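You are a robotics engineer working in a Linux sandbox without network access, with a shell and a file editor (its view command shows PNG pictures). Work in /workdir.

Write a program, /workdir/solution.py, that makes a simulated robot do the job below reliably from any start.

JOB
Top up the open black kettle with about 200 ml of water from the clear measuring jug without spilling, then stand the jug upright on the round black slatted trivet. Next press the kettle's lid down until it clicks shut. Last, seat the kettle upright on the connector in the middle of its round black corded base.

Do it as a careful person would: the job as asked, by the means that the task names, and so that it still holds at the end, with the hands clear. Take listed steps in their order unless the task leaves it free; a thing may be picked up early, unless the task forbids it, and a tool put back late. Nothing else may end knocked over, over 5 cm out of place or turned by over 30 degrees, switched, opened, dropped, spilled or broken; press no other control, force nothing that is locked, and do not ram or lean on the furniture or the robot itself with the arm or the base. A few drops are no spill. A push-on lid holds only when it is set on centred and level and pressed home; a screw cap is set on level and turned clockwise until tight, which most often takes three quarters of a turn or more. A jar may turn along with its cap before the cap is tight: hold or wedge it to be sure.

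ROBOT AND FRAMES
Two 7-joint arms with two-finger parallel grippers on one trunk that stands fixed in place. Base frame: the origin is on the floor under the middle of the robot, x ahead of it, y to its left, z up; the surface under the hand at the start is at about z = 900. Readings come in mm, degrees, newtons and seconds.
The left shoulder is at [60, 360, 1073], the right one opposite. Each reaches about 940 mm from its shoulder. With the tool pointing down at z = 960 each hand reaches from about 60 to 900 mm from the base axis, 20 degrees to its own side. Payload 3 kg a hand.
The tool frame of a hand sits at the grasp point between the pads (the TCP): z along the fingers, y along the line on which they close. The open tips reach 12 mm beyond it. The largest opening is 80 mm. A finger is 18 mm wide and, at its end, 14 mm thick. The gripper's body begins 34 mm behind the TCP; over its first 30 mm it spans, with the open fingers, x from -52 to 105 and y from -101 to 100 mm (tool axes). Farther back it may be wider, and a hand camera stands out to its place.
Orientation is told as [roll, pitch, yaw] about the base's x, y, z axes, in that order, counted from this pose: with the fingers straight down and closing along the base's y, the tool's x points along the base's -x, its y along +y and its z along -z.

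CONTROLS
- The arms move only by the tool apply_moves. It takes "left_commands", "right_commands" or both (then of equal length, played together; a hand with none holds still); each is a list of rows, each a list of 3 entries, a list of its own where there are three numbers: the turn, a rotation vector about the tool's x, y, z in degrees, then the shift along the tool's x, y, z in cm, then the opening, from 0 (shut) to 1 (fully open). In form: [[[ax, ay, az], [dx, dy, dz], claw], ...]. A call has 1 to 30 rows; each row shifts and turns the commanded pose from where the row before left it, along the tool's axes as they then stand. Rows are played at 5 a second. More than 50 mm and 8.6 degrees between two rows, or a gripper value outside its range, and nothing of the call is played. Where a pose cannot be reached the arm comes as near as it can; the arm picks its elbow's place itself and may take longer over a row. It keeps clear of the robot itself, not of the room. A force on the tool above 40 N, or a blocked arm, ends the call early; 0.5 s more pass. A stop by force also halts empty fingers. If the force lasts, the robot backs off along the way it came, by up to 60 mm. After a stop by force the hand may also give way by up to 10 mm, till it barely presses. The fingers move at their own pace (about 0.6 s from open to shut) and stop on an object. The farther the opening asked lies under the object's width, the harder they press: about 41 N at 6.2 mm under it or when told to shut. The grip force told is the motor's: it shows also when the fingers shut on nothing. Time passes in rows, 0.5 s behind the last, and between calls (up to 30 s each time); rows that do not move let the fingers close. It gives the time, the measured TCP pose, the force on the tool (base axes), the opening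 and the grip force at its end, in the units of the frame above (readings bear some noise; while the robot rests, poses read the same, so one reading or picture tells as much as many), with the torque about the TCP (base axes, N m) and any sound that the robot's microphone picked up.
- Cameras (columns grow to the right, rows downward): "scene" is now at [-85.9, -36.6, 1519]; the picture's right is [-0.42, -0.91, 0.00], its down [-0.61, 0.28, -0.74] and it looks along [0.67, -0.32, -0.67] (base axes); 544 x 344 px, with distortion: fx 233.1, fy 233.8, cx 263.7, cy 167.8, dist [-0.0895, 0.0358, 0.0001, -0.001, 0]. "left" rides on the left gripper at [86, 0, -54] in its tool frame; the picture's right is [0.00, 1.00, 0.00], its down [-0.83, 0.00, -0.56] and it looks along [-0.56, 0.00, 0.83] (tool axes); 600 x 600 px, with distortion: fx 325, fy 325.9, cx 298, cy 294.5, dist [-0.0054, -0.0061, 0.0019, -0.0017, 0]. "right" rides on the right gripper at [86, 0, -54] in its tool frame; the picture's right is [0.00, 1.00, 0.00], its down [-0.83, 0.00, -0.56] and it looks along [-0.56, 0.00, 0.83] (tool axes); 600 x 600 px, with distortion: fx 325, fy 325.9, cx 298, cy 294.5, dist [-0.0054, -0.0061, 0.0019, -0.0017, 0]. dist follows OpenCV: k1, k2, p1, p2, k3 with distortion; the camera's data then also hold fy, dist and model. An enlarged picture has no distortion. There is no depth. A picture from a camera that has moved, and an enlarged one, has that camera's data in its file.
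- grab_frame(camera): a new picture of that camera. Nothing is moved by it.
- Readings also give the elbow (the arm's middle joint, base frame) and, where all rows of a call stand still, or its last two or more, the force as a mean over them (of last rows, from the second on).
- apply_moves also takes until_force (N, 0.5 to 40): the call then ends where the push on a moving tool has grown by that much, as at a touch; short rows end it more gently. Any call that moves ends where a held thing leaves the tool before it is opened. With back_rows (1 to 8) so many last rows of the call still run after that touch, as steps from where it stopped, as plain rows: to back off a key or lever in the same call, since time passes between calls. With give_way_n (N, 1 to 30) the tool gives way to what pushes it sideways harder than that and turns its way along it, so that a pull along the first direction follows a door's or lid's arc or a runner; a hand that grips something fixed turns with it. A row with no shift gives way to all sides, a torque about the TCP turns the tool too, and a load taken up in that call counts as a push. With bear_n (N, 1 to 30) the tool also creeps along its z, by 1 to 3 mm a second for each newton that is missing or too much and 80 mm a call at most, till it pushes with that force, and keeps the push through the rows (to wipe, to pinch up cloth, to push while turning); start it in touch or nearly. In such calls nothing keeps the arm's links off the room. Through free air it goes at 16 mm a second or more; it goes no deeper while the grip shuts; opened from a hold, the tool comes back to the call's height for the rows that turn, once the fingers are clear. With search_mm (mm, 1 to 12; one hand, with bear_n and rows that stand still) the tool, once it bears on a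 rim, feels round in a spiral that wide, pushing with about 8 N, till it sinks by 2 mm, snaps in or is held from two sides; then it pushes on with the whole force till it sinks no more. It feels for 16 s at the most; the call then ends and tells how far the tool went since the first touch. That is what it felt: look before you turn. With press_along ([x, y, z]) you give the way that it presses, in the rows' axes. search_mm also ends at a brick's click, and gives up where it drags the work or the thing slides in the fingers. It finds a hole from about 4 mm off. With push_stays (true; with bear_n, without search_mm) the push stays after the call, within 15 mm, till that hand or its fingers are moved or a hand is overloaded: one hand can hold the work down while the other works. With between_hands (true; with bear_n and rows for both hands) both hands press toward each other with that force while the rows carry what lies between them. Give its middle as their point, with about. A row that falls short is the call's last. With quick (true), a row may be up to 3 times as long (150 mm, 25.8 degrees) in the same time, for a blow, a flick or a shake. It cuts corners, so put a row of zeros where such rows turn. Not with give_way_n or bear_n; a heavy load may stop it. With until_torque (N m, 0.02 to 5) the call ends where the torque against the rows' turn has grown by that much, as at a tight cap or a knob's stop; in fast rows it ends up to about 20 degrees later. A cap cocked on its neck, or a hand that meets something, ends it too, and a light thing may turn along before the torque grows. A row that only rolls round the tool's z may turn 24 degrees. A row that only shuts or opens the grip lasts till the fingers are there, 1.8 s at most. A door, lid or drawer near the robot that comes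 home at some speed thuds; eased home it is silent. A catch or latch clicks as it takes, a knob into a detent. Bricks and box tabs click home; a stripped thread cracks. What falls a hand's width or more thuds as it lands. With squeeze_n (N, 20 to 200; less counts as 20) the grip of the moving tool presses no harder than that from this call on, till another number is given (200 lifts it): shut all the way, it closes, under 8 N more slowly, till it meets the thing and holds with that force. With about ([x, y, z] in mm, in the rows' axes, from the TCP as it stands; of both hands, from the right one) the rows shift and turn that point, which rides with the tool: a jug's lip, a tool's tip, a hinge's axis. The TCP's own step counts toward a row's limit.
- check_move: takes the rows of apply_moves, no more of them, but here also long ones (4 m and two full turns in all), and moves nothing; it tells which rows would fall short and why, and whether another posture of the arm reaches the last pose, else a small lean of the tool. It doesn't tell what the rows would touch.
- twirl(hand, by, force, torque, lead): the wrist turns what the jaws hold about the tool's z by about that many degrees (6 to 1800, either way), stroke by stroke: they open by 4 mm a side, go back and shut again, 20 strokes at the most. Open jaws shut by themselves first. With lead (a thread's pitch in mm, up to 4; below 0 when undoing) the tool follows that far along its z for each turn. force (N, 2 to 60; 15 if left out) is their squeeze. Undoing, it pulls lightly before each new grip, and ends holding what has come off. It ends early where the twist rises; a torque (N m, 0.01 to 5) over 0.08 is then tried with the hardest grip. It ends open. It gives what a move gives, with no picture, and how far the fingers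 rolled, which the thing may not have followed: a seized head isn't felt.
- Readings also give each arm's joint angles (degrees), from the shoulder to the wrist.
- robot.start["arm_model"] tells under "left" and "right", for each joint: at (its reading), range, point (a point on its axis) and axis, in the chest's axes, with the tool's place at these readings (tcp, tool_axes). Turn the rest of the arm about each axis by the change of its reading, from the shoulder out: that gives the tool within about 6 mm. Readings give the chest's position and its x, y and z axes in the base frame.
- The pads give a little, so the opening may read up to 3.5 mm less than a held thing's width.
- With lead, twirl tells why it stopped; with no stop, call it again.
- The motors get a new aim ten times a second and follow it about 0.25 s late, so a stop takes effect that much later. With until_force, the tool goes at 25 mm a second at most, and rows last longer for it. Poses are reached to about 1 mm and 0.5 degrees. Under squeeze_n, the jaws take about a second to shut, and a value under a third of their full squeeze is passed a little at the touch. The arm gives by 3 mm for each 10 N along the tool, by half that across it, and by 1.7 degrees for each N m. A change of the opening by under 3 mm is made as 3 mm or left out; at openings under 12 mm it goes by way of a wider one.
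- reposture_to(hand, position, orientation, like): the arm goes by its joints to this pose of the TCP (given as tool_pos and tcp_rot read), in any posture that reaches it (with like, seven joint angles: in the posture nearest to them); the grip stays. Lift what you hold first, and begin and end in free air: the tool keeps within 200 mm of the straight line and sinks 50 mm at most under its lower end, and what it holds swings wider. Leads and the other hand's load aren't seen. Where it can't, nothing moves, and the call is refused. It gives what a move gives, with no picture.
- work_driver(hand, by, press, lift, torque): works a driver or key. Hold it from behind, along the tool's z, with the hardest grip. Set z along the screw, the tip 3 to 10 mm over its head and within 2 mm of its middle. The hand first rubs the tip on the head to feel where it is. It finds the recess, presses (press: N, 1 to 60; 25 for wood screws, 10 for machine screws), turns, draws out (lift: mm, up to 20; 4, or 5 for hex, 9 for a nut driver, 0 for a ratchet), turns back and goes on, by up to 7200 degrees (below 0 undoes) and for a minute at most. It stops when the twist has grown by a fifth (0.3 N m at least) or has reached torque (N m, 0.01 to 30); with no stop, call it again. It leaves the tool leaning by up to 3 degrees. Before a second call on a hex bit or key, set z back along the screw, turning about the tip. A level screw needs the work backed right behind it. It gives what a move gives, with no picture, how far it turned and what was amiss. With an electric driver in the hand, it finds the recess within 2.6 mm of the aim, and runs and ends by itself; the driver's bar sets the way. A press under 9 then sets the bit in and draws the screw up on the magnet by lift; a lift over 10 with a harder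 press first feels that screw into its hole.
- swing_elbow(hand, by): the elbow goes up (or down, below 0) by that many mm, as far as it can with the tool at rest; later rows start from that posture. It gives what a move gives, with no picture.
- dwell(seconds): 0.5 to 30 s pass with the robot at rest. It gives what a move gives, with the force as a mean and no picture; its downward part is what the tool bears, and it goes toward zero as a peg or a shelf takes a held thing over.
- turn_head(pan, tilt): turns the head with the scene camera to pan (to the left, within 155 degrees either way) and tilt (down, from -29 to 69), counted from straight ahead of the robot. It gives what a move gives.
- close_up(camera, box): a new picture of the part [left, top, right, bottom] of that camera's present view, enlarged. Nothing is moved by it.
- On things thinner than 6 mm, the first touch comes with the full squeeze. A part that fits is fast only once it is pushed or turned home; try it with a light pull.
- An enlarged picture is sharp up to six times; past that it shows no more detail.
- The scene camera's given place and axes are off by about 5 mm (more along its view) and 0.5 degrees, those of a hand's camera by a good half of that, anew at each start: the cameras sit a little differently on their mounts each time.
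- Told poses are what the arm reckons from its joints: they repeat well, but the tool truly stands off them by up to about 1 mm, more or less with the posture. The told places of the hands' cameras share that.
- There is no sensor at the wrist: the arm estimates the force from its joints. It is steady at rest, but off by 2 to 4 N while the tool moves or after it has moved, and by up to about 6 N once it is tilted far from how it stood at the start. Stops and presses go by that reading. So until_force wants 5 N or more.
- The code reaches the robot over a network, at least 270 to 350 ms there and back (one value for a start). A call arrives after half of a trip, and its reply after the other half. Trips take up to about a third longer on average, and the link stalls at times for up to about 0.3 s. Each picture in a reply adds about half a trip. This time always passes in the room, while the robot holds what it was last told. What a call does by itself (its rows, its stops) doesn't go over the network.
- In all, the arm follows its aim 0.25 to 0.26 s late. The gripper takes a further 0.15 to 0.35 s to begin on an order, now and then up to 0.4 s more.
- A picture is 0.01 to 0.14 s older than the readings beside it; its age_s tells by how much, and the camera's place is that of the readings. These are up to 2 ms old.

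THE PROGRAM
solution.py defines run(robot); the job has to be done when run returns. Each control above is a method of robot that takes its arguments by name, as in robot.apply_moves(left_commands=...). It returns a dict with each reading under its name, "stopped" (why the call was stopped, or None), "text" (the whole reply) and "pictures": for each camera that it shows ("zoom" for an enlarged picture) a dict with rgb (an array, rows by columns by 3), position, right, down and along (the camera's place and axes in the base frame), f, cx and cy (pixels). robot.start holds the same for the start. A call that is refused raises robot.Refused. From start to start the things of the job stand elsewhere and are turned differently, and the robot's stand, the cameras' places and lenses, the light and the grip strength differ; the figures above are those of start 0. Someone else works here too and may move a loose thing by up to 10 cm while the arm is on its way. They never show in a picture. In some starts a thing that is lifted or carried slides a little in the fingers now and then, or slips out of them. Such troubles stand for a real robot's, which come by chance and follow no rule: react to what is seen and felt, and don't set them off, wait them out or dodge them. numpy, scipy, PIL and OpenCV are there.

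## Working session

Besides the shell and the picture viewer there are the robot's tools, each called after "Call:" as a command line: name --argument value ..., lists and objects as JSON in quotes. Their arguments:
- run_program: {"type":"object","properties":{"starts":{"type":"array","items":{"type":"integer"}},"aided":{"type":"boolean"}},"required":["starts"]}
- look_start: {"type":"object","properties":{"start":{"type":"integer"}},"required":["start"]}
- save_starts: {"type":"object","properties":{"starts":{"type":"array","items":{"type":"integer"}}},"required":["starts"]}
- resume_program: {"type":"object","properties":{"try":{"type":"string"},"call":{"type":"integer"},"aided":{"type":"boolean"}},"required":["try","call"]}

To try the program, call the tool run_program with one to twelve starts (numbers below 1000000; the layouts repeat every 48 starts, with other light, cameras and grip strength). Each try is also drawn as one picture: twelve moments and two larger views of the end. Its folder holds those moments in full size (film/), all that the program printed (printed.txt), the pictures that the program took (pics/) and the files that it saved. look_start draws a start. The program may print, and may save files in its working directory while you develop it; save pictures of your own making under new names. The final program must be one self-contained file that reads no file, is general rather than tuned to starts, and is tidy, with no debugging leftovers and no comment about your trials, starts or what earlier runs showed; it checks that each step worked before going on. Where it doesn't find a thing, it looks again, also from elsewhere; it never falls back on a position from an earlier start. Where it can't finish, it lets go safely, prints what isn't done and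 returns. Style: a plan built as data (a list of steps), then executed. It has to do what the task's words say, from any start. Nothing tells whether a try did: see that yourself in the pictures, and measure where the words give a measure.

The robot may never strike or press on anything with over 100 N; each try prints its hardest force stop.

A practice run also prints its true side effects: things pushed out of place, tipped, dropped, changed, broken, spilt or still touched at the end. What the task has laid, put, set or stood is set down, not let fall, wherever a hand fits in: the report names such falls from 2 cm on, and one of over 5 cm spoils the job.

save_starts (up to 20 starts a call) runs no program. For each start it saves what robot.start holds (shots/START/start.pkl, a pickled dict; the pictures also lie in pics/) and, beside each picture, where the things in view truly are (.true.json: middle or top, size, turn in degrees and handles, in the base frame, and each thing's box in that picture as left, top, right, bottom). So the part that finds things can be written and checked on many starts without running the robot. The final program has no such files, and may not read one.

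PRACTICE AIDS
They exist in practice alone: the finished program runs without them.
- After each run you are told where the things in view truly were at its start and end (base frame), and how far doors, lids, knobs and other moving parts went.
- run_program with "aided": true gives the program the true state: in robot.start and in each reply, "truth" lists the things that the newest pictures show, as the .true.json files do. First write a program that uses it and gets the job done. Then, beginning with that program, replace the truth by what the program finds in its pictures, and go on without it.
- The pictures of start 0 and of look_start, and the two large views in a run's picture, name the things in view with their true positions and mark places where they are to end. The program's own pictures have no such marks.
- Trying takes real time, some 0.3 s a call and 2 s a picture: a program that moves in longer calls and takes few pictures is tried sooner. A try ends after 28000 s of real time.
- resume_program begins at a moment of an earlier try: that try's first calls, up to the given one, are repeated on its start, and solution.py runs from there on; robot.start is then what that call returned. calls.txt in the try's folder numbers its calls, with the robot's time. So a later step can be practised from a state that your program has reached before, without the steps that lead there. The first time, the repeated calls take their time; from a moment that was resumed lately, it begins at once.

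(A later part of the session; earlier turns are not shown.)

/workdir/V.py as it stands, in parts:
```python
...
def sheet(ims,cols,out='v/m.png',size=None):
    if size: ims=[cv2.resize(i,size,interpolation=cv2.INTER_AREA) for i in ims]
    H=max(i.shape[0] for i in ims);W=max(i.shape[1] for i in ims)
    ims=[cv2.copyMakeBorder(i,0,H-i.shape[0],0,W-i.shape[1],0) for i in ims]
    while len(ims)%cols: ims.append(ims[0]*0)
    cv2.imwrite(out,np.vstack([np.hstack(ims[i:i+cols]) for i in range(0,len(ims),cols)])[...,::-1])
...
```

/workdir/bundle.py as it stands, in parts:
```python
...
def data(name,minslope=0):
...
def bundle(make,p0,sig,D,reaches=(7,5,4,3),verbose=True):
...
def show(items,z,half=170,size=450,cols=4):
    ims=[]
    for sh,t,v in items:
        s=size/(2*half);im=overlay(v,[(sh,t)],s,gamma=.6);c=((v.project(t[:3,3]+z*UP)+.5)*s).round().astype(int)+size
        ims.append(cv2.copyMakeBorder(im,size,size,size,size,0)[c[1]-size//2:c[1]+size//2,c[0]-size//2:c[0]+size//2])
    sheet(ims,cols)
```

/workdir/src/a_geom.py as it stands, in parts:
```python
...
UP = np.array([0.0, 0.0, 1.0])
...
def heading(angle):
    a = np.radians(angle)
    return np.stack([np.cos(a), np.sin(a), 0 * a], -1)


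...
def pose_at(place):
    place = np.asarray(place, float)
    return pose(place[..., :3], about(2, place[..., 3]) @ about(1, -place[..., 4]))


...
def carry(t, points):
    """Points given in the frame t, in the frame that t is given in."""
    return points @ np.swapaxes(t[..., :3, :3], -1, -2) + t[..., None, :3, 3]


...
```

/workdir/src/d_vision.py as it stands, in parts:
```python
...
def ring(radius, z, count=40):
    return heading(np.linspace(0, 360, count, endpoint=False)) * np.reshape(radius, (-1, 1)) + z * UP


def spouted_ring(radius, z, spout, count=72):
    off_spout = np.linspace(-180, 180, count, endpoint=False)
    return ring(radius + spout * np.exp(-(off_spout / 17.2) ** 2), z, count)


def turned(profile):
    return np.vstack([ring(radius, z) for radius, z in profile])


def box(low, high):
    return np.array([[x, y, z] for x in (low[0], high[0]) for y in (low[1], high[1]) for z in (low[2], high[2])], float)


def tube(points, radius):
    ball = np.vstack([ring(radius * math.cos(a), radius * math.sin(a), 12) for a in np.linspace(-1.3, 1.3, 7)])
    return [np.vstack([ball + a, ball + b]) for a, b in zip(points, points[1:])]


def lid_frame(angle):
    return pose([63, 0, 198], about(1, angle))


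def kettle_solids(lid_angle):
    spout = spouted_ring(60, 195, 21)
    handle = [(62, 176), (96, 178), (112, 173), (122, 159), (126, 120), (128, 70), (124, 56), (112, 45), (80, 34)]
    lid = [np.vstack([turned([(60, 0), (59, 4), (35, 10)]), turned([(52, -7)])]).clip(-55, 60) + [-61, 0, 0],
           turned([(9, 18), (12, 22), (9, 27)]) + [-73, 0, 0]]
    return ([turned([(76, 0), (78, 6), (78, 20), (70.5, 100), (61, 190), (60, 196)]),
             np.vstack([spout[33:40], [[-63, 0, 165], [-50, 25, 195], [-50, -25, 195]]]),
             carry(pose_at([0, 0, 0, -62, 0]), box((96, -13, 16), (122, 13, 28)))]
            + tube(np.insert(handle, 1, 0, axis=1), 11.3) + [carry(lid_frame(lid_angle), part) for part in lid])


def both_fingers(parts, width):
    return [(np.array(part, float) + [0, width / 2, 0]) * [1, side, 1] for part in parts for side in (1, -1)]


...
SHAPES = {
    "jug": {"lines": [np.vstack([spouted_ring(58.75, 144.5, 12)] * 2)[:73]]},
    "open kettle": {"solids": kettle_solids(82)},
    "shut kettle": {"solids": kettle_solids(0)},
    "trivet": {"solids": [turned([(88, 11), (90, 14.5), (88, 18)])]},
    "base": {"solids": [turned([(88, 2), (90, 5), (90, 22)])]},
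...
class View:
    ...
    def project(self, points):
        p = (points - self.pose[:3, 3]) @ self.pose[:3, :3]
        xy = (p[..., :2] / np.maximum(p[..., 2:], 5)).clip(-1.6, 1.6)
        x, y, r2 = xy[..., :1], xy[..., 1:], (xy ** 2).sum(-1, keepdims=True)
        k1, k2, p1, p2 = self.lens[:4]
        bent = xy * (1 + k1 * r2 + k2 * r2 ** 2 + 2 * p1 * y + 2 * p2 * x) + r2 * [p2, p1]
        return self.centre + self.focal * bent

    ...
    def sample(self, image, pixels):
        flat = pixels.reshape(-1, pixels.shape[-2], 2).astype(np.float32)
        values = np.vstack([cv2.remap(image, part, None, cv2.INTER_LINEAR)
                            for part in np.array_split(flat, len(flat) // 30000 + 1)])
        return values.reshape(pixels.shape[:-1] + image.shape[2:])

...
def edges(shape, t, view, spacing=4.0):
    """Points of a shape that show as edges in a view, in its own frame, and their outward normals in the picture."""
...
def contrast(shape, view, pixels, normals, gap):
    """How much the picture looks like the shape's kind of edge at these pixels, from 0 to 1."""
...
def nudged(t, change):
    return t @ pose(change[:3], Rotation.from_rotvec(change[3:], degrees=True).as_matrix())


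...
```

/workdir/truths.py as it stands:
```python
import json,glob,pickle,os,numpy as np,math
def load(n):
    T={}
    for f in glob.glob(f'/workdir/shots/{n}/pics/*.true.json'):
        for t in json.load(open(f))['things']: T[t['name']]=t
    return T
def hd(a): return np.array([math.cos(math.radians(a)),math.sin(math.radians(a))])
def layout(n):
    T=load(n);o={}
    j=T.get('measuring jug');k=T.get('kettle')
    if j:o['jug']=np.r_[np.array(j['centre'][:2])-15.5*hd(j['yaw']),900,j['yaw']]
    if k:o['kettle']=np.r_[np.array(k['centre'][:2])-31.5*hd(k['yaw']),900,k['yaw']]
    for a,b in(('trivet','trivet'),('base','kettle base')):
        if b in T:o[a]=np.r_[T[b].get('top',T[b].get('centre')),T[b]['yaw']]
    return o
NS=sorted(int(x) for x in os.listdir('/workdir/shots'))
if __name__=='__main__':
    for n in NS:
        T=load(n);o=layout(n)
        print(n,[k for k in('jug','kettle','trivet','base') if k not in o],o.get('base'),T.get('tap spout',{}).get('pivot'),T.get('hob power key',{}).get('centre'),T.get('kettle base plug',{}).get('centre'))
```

View /workdir/v/m.png

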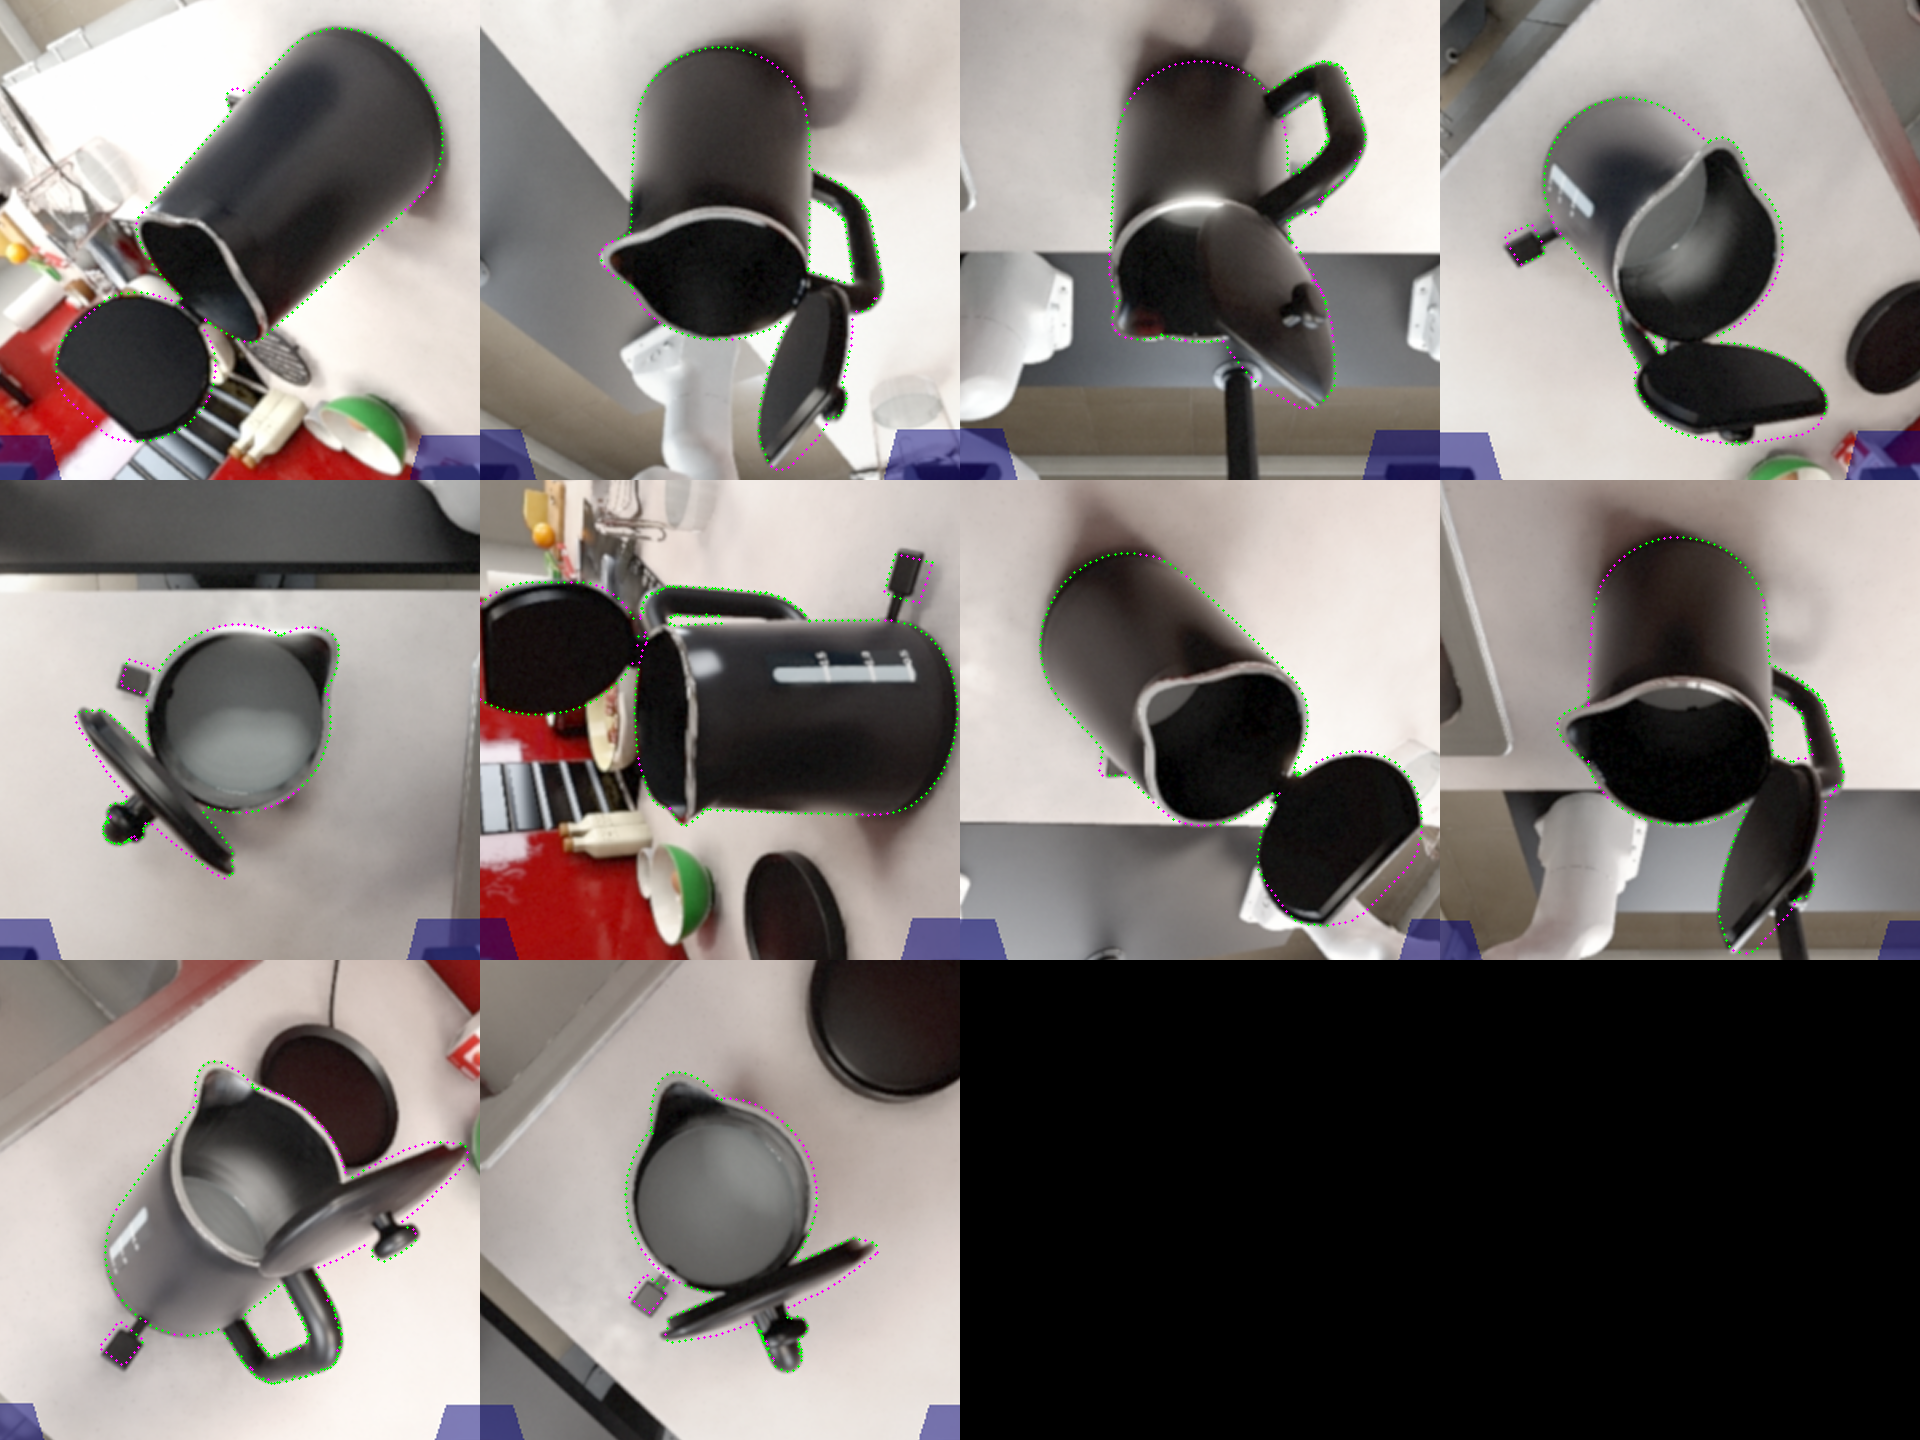

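```bash
cd /workdir; cat > bk.py <<'E'
from bundle import *
D=data('kettle')
P=dict(r0=(76,3),r1=(78,2),z1=(20,8),r2=(70.5,2),r3=(60,2),zr=(195,2),sp=(20,3),spz=(165,8),swa=(-62,3),sw0=(96,4),sw1=(122,4),sww=(12,3),swz0=(16,4),swz1=(28,4),
 hz=(177,2),h1x=(100,5),h2x=(121,4),h2z=(164,5),h3x=(127,3),h4x=(128,3),h4z=(62,6),h5x=(112,4),h5z=(45,4),h6z=(34,4),hr=(11.3,1),
 lr=(60,2),lz=(4,3),lr2=(35,8),lz2=(8,3),lr3=(52,3),lz3=(-7,3),cut=(-45,5),lx=(-61,3),kx=(-73,3),kr=(12,2),kz0=(19,3),kz1=(27,3))
def make(p):
    g=dict(zip(P,p));G=type('G',(),g)
    spout=spouted_ring(G.r3,G.zr,G.sp)
    handle=[(62,G.hz),(G.h1x,G.hz),(G.h2x,G.h2z),(G.h3x,120),(G.h4x,G.h4z),(G.h5x,G.h5z),(80,G.h6z)]
    lid=[turned([(G.lr,0),(G.lr,G.lz),(G.lr2,G.lz2),(G.lr3,G.lz3)]).clip([G.cut,-99,-99],99)+[G.lx,0,0],turned([(G.kr,G.kz0),(G.kr,G.kz0+3),(G.kr-4,G.kz1)])+[G.kx,0,0]]
    return {'solids':[turned([(G.r0,0),(G.r1,6),(G.r1,G.z1),(G.r2,100),(G.r3,G.zr)]),np.vstack([spout[[0,1,2,3,4,-1,-2,-3,-4]]*[-1,1,1] if 0 else spout[32:41],[[-62,0,G.spz]]]),
      carry(pose_at([0,0,0,G.swa,0]),box((G.sw0,-G.sww,G.swz0),(G.sw1,G.sww,G.swz1)))]+tube(np.insert(handle,1,0,axis=1),G.hr)+[carry(lid_frame(82),q) for q in lid]}
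it=bundle(make,[v[0] for v in P.values()],[v[1] for v in P.values()],D,(6,4,3))
print(list(P))
show(it,150,150,480,4)
E
time python3 bk.py
```

```text
6 med 0.64 in1 0.67 2254
4 med 0.51 in1 0.74 2279
3 med 0.48 in1 0.77 2247
[ 76.45  78.96   4.08  69.64  57.18 195.71  18.67 156.97 -60.17  97.1  125.56  12.14  19.97  23.76 179.13 100.28 120.   163.35 124.77 125.84  65.11 112.7   46.37  36.31  11.37  58.84   0.41  36.03
   5.28  52.12  -8.   -42.4  -62.23 -75.18  12.32  18.46  25.7 ]
[[-0.22 -0.45 -0.34 -0.11  0.39 -0.36 -0.03  0.23 -0.14]
 [-0.92  0.05 -0.44  0.12 -0.26 -0.53  0.1   0.19  0.01]]
['r0', 'r1', 'z1', 'r2', 'r3', 'zr', 'sp', 'spz', 'swa', 'sw0', 'sw1', 'sww', 'swz0', 'swz1', 'hz', 'h1x', 'h2x', 'h2z', 'h3x', 'h4x', 'h4z', 'h5x', 'h5z', 'h6z', 'hr', 'lr', 'lz', 'lr2', 'lz2', 'lr3', 'lz3', 'cut', 'lx', 'kx', 'kr', 'kz0', 'kz1']
real	0m9.517s
user	0m9.938s
sys	0m0.393s
```

View /workdir/v/m.png

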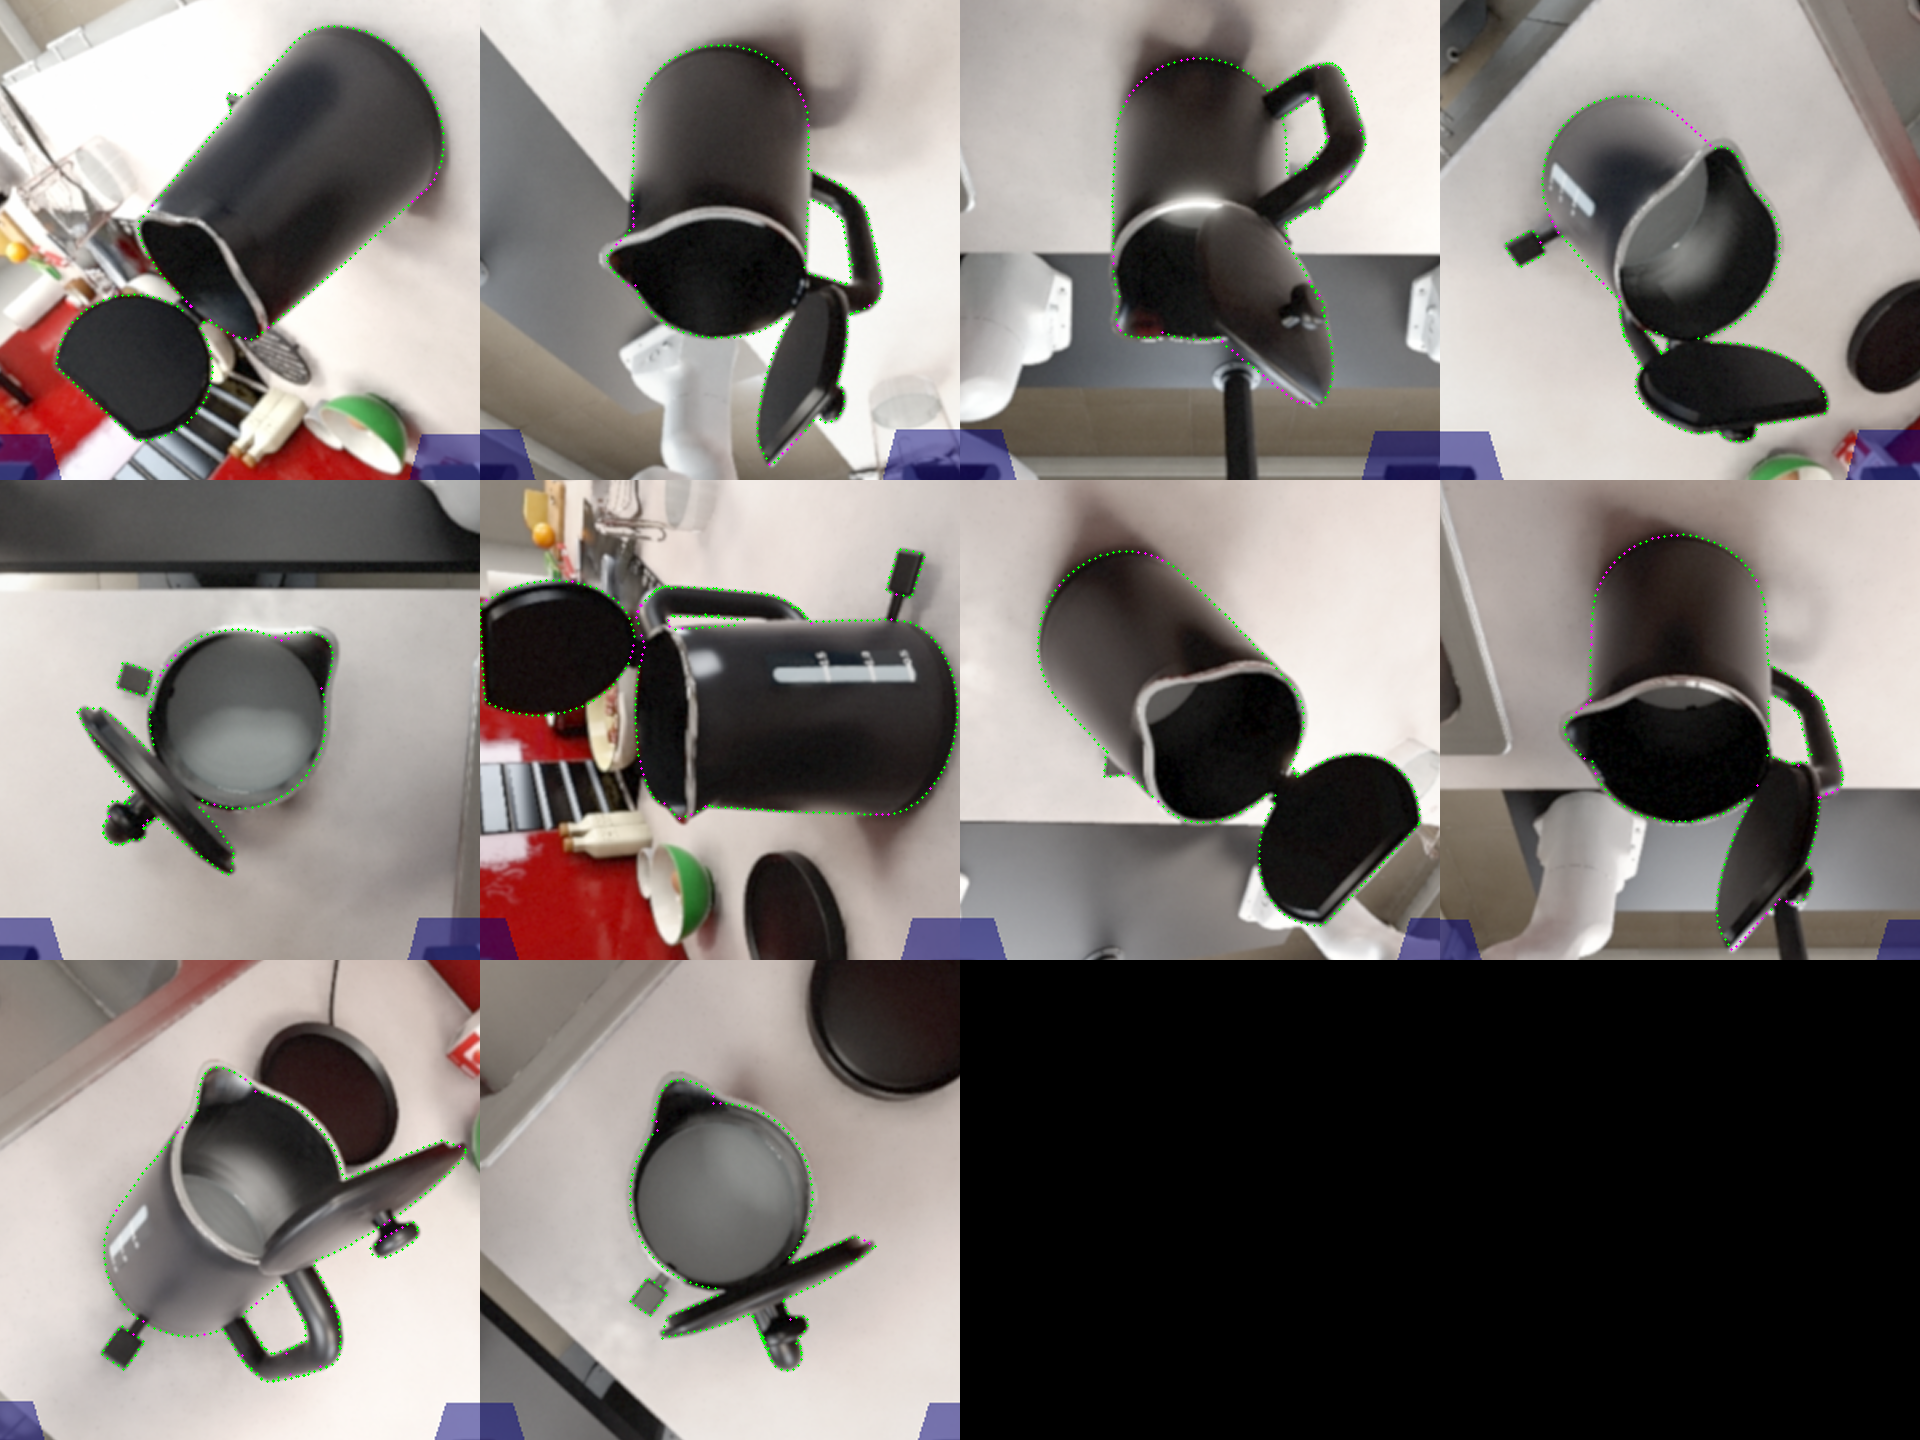

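```bash
cd /workdir; python3 - <<'E'
s=open('src/d_vision.py').read()
i=s.index('def kettle_solids');j=s.index('def both_fingers')
s=s[:i]+'''def kettle_solids(lid_angle):
    handle = [(62, 179), (100, 179), (120, 163), (125, 120), (126, 65), (113, 46), (80, 36)]
    lid = [turned([(52, -8), (59, 0), (36, 5)]).clip([-42.5, -60, -60], 60) + [-62, 0, 0],
           turned([(12.3, 18), (12.3, 21.5), (8, 26)]) + [-75, 0, 0]]
    return ([turned([(76.5, 0), (78.8, 5), (69.6, 100), (57.5, 196)]),
             np.vstack([spouted_ring(57.5, 196, 18.5)[32:41], [-62, 0, 157]]),
             carry(pose_at([0, 0, 0, -60, 0]), box((97, -12, 20), (125.5, 12, 24)))]
            + tube(np.insert(handle, 1, 0, axis=1), 11.4) + [carry(lid_frame(lid_angle), part) for part in lid])


'''+s[j:]
open('src/d_vision.py','w').write(s)
E
cat > bw.py <<'E'
from bundle import *
D=data('jug',45);ims=[];items=[]
it=bundle(lambda p:SHAPES['jug'],[0],[1],D,(4,3))
D0=data('jug',0)
for i in(0,1):
    its=it[5*i:5*i+5];t=its[0][1];vs=[x[2] for x in its]
    for v in vs: v.light=v.rgb[...,0].copy()
    best=None
    def sc(h,r):
        sh={'solids':[ring(r,h,90)]};o=[]
        for v in vs:
            p,n=edges(sh,t,v);o.append(np.minimum(contrast(sh,v,v.project(carry(t,p)),n,1.0)[0],.2).mean())
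        return np.array(o)
    S=np.array([[sc(h,r) for r in np.arange(48,56,.25)] for h in np.arange(30,65,.5)]);k=np.unravel_index(S.sum(2).argmax(),S.shape[:2]);print('h,r',30+.5*k[0],48+.25*k[1],S[k],[30+.5*S[:,k[1],j].argmax() for j in range(5)])
    # unwrap wall for graduations
    v=D0[i][0][1 if i else 0];v.pose=nudged(v.base,np.zeros(6))
    A,Z=np.meshgrid(np.arange(-140,140,.5),np.arange(150,-5,-.25));R=51+9*Z/145
    im=v.sample(v.rgb,v.project(carry(t,(heading(A)*R[...,None]+Z[...,None]*UP).reshape(-1,3)).reshape(*A.shape,3))).astype(np.uint8)
    for z in range(0,150,10): cv2.line(im,(0,600-4*z),(25,600-4*z),(0,0,255),1);cv2.putText(im,str(z),(28,604-4*z),0,.4,(0,0,255))
    ims.append(im)
sheet(ims,2)
E
python3 bw.py
```

```text
4 med 0.42 in1 0.84 1121
3 med 0.41 in1 0.85 1123
[0.]
[[-0.78 -1.34 -0.3   0.89  0.89 -0.42  0.17 -0.31  0.15]
 [-0.09 -0.67  0.18  0.31  0.47  0.32  0.16 -0.08 -0.11]]
h,r 35.5 51.25 [0.12 0.17 0.12 0.12 0.18] [np.float64(35.0), np.float64(36.0), np.float64(36.0), np.float64(34.0), np.float64(31.0)]
h,r 40.0 51.5 [0.12 0.14 0.13 0.14 0.19] [np.float64(40.0), np.float64(40.5), np.float64(39.5), np.float64(40.5), np.float64(36.5)]
```

View /workdir/v/m.png

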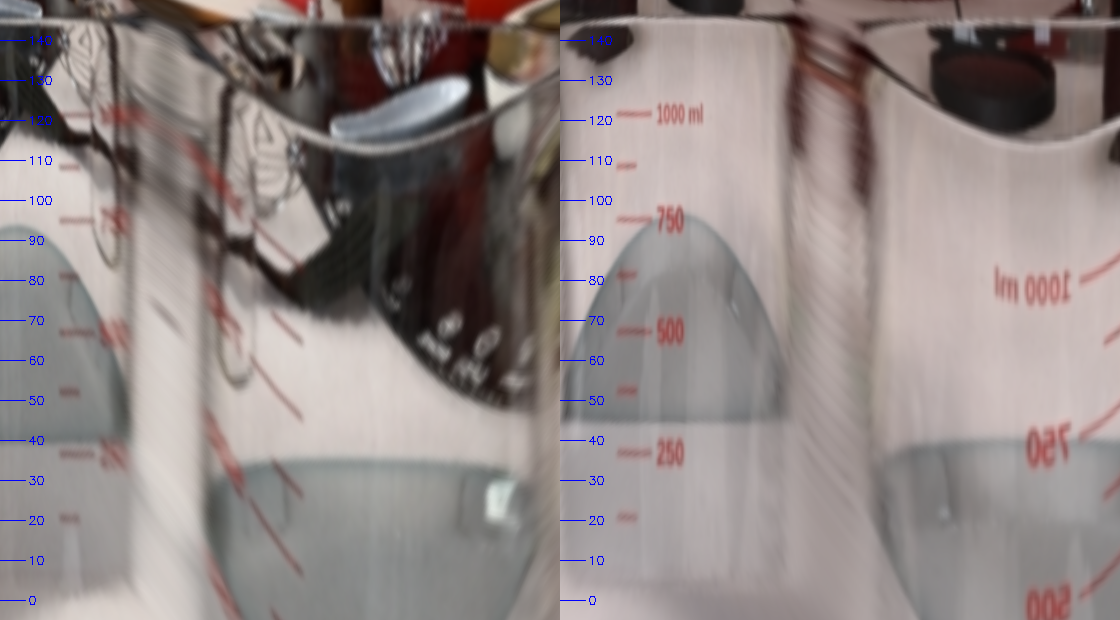

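```bash
cd /workdir; ls runs/011_start8/pics | grep png | tr '\n' ' '; python3 - <<'E'
from V import *
fs=sorted(glob.glob('runs/011_start8/pics/*right.png'))
ims=[cv2.imread(f)[...,::-1].copy() for f in fs]
for f,i in zip(fs,ims): cv2.putText(i,f[-13:],(5,25),0,.8,(255,0,0),2)
sheet(ims[-12:],4,size=(450,450))
E
```

```text
000_left.png 000_right.png 000_scene.png 005_right.png 009_right.png 011_right.png 021_left.png 022_zoom.png 023_right.png 027_left.png 028_zoom.png 029_right.png 033_left.png 034_zoom.png 035_right.png 039_left.png 040_zoom.png 041_right.png 045_left.png 046_zoom.png 047_right.png 051_right.png 054_right.png 
```

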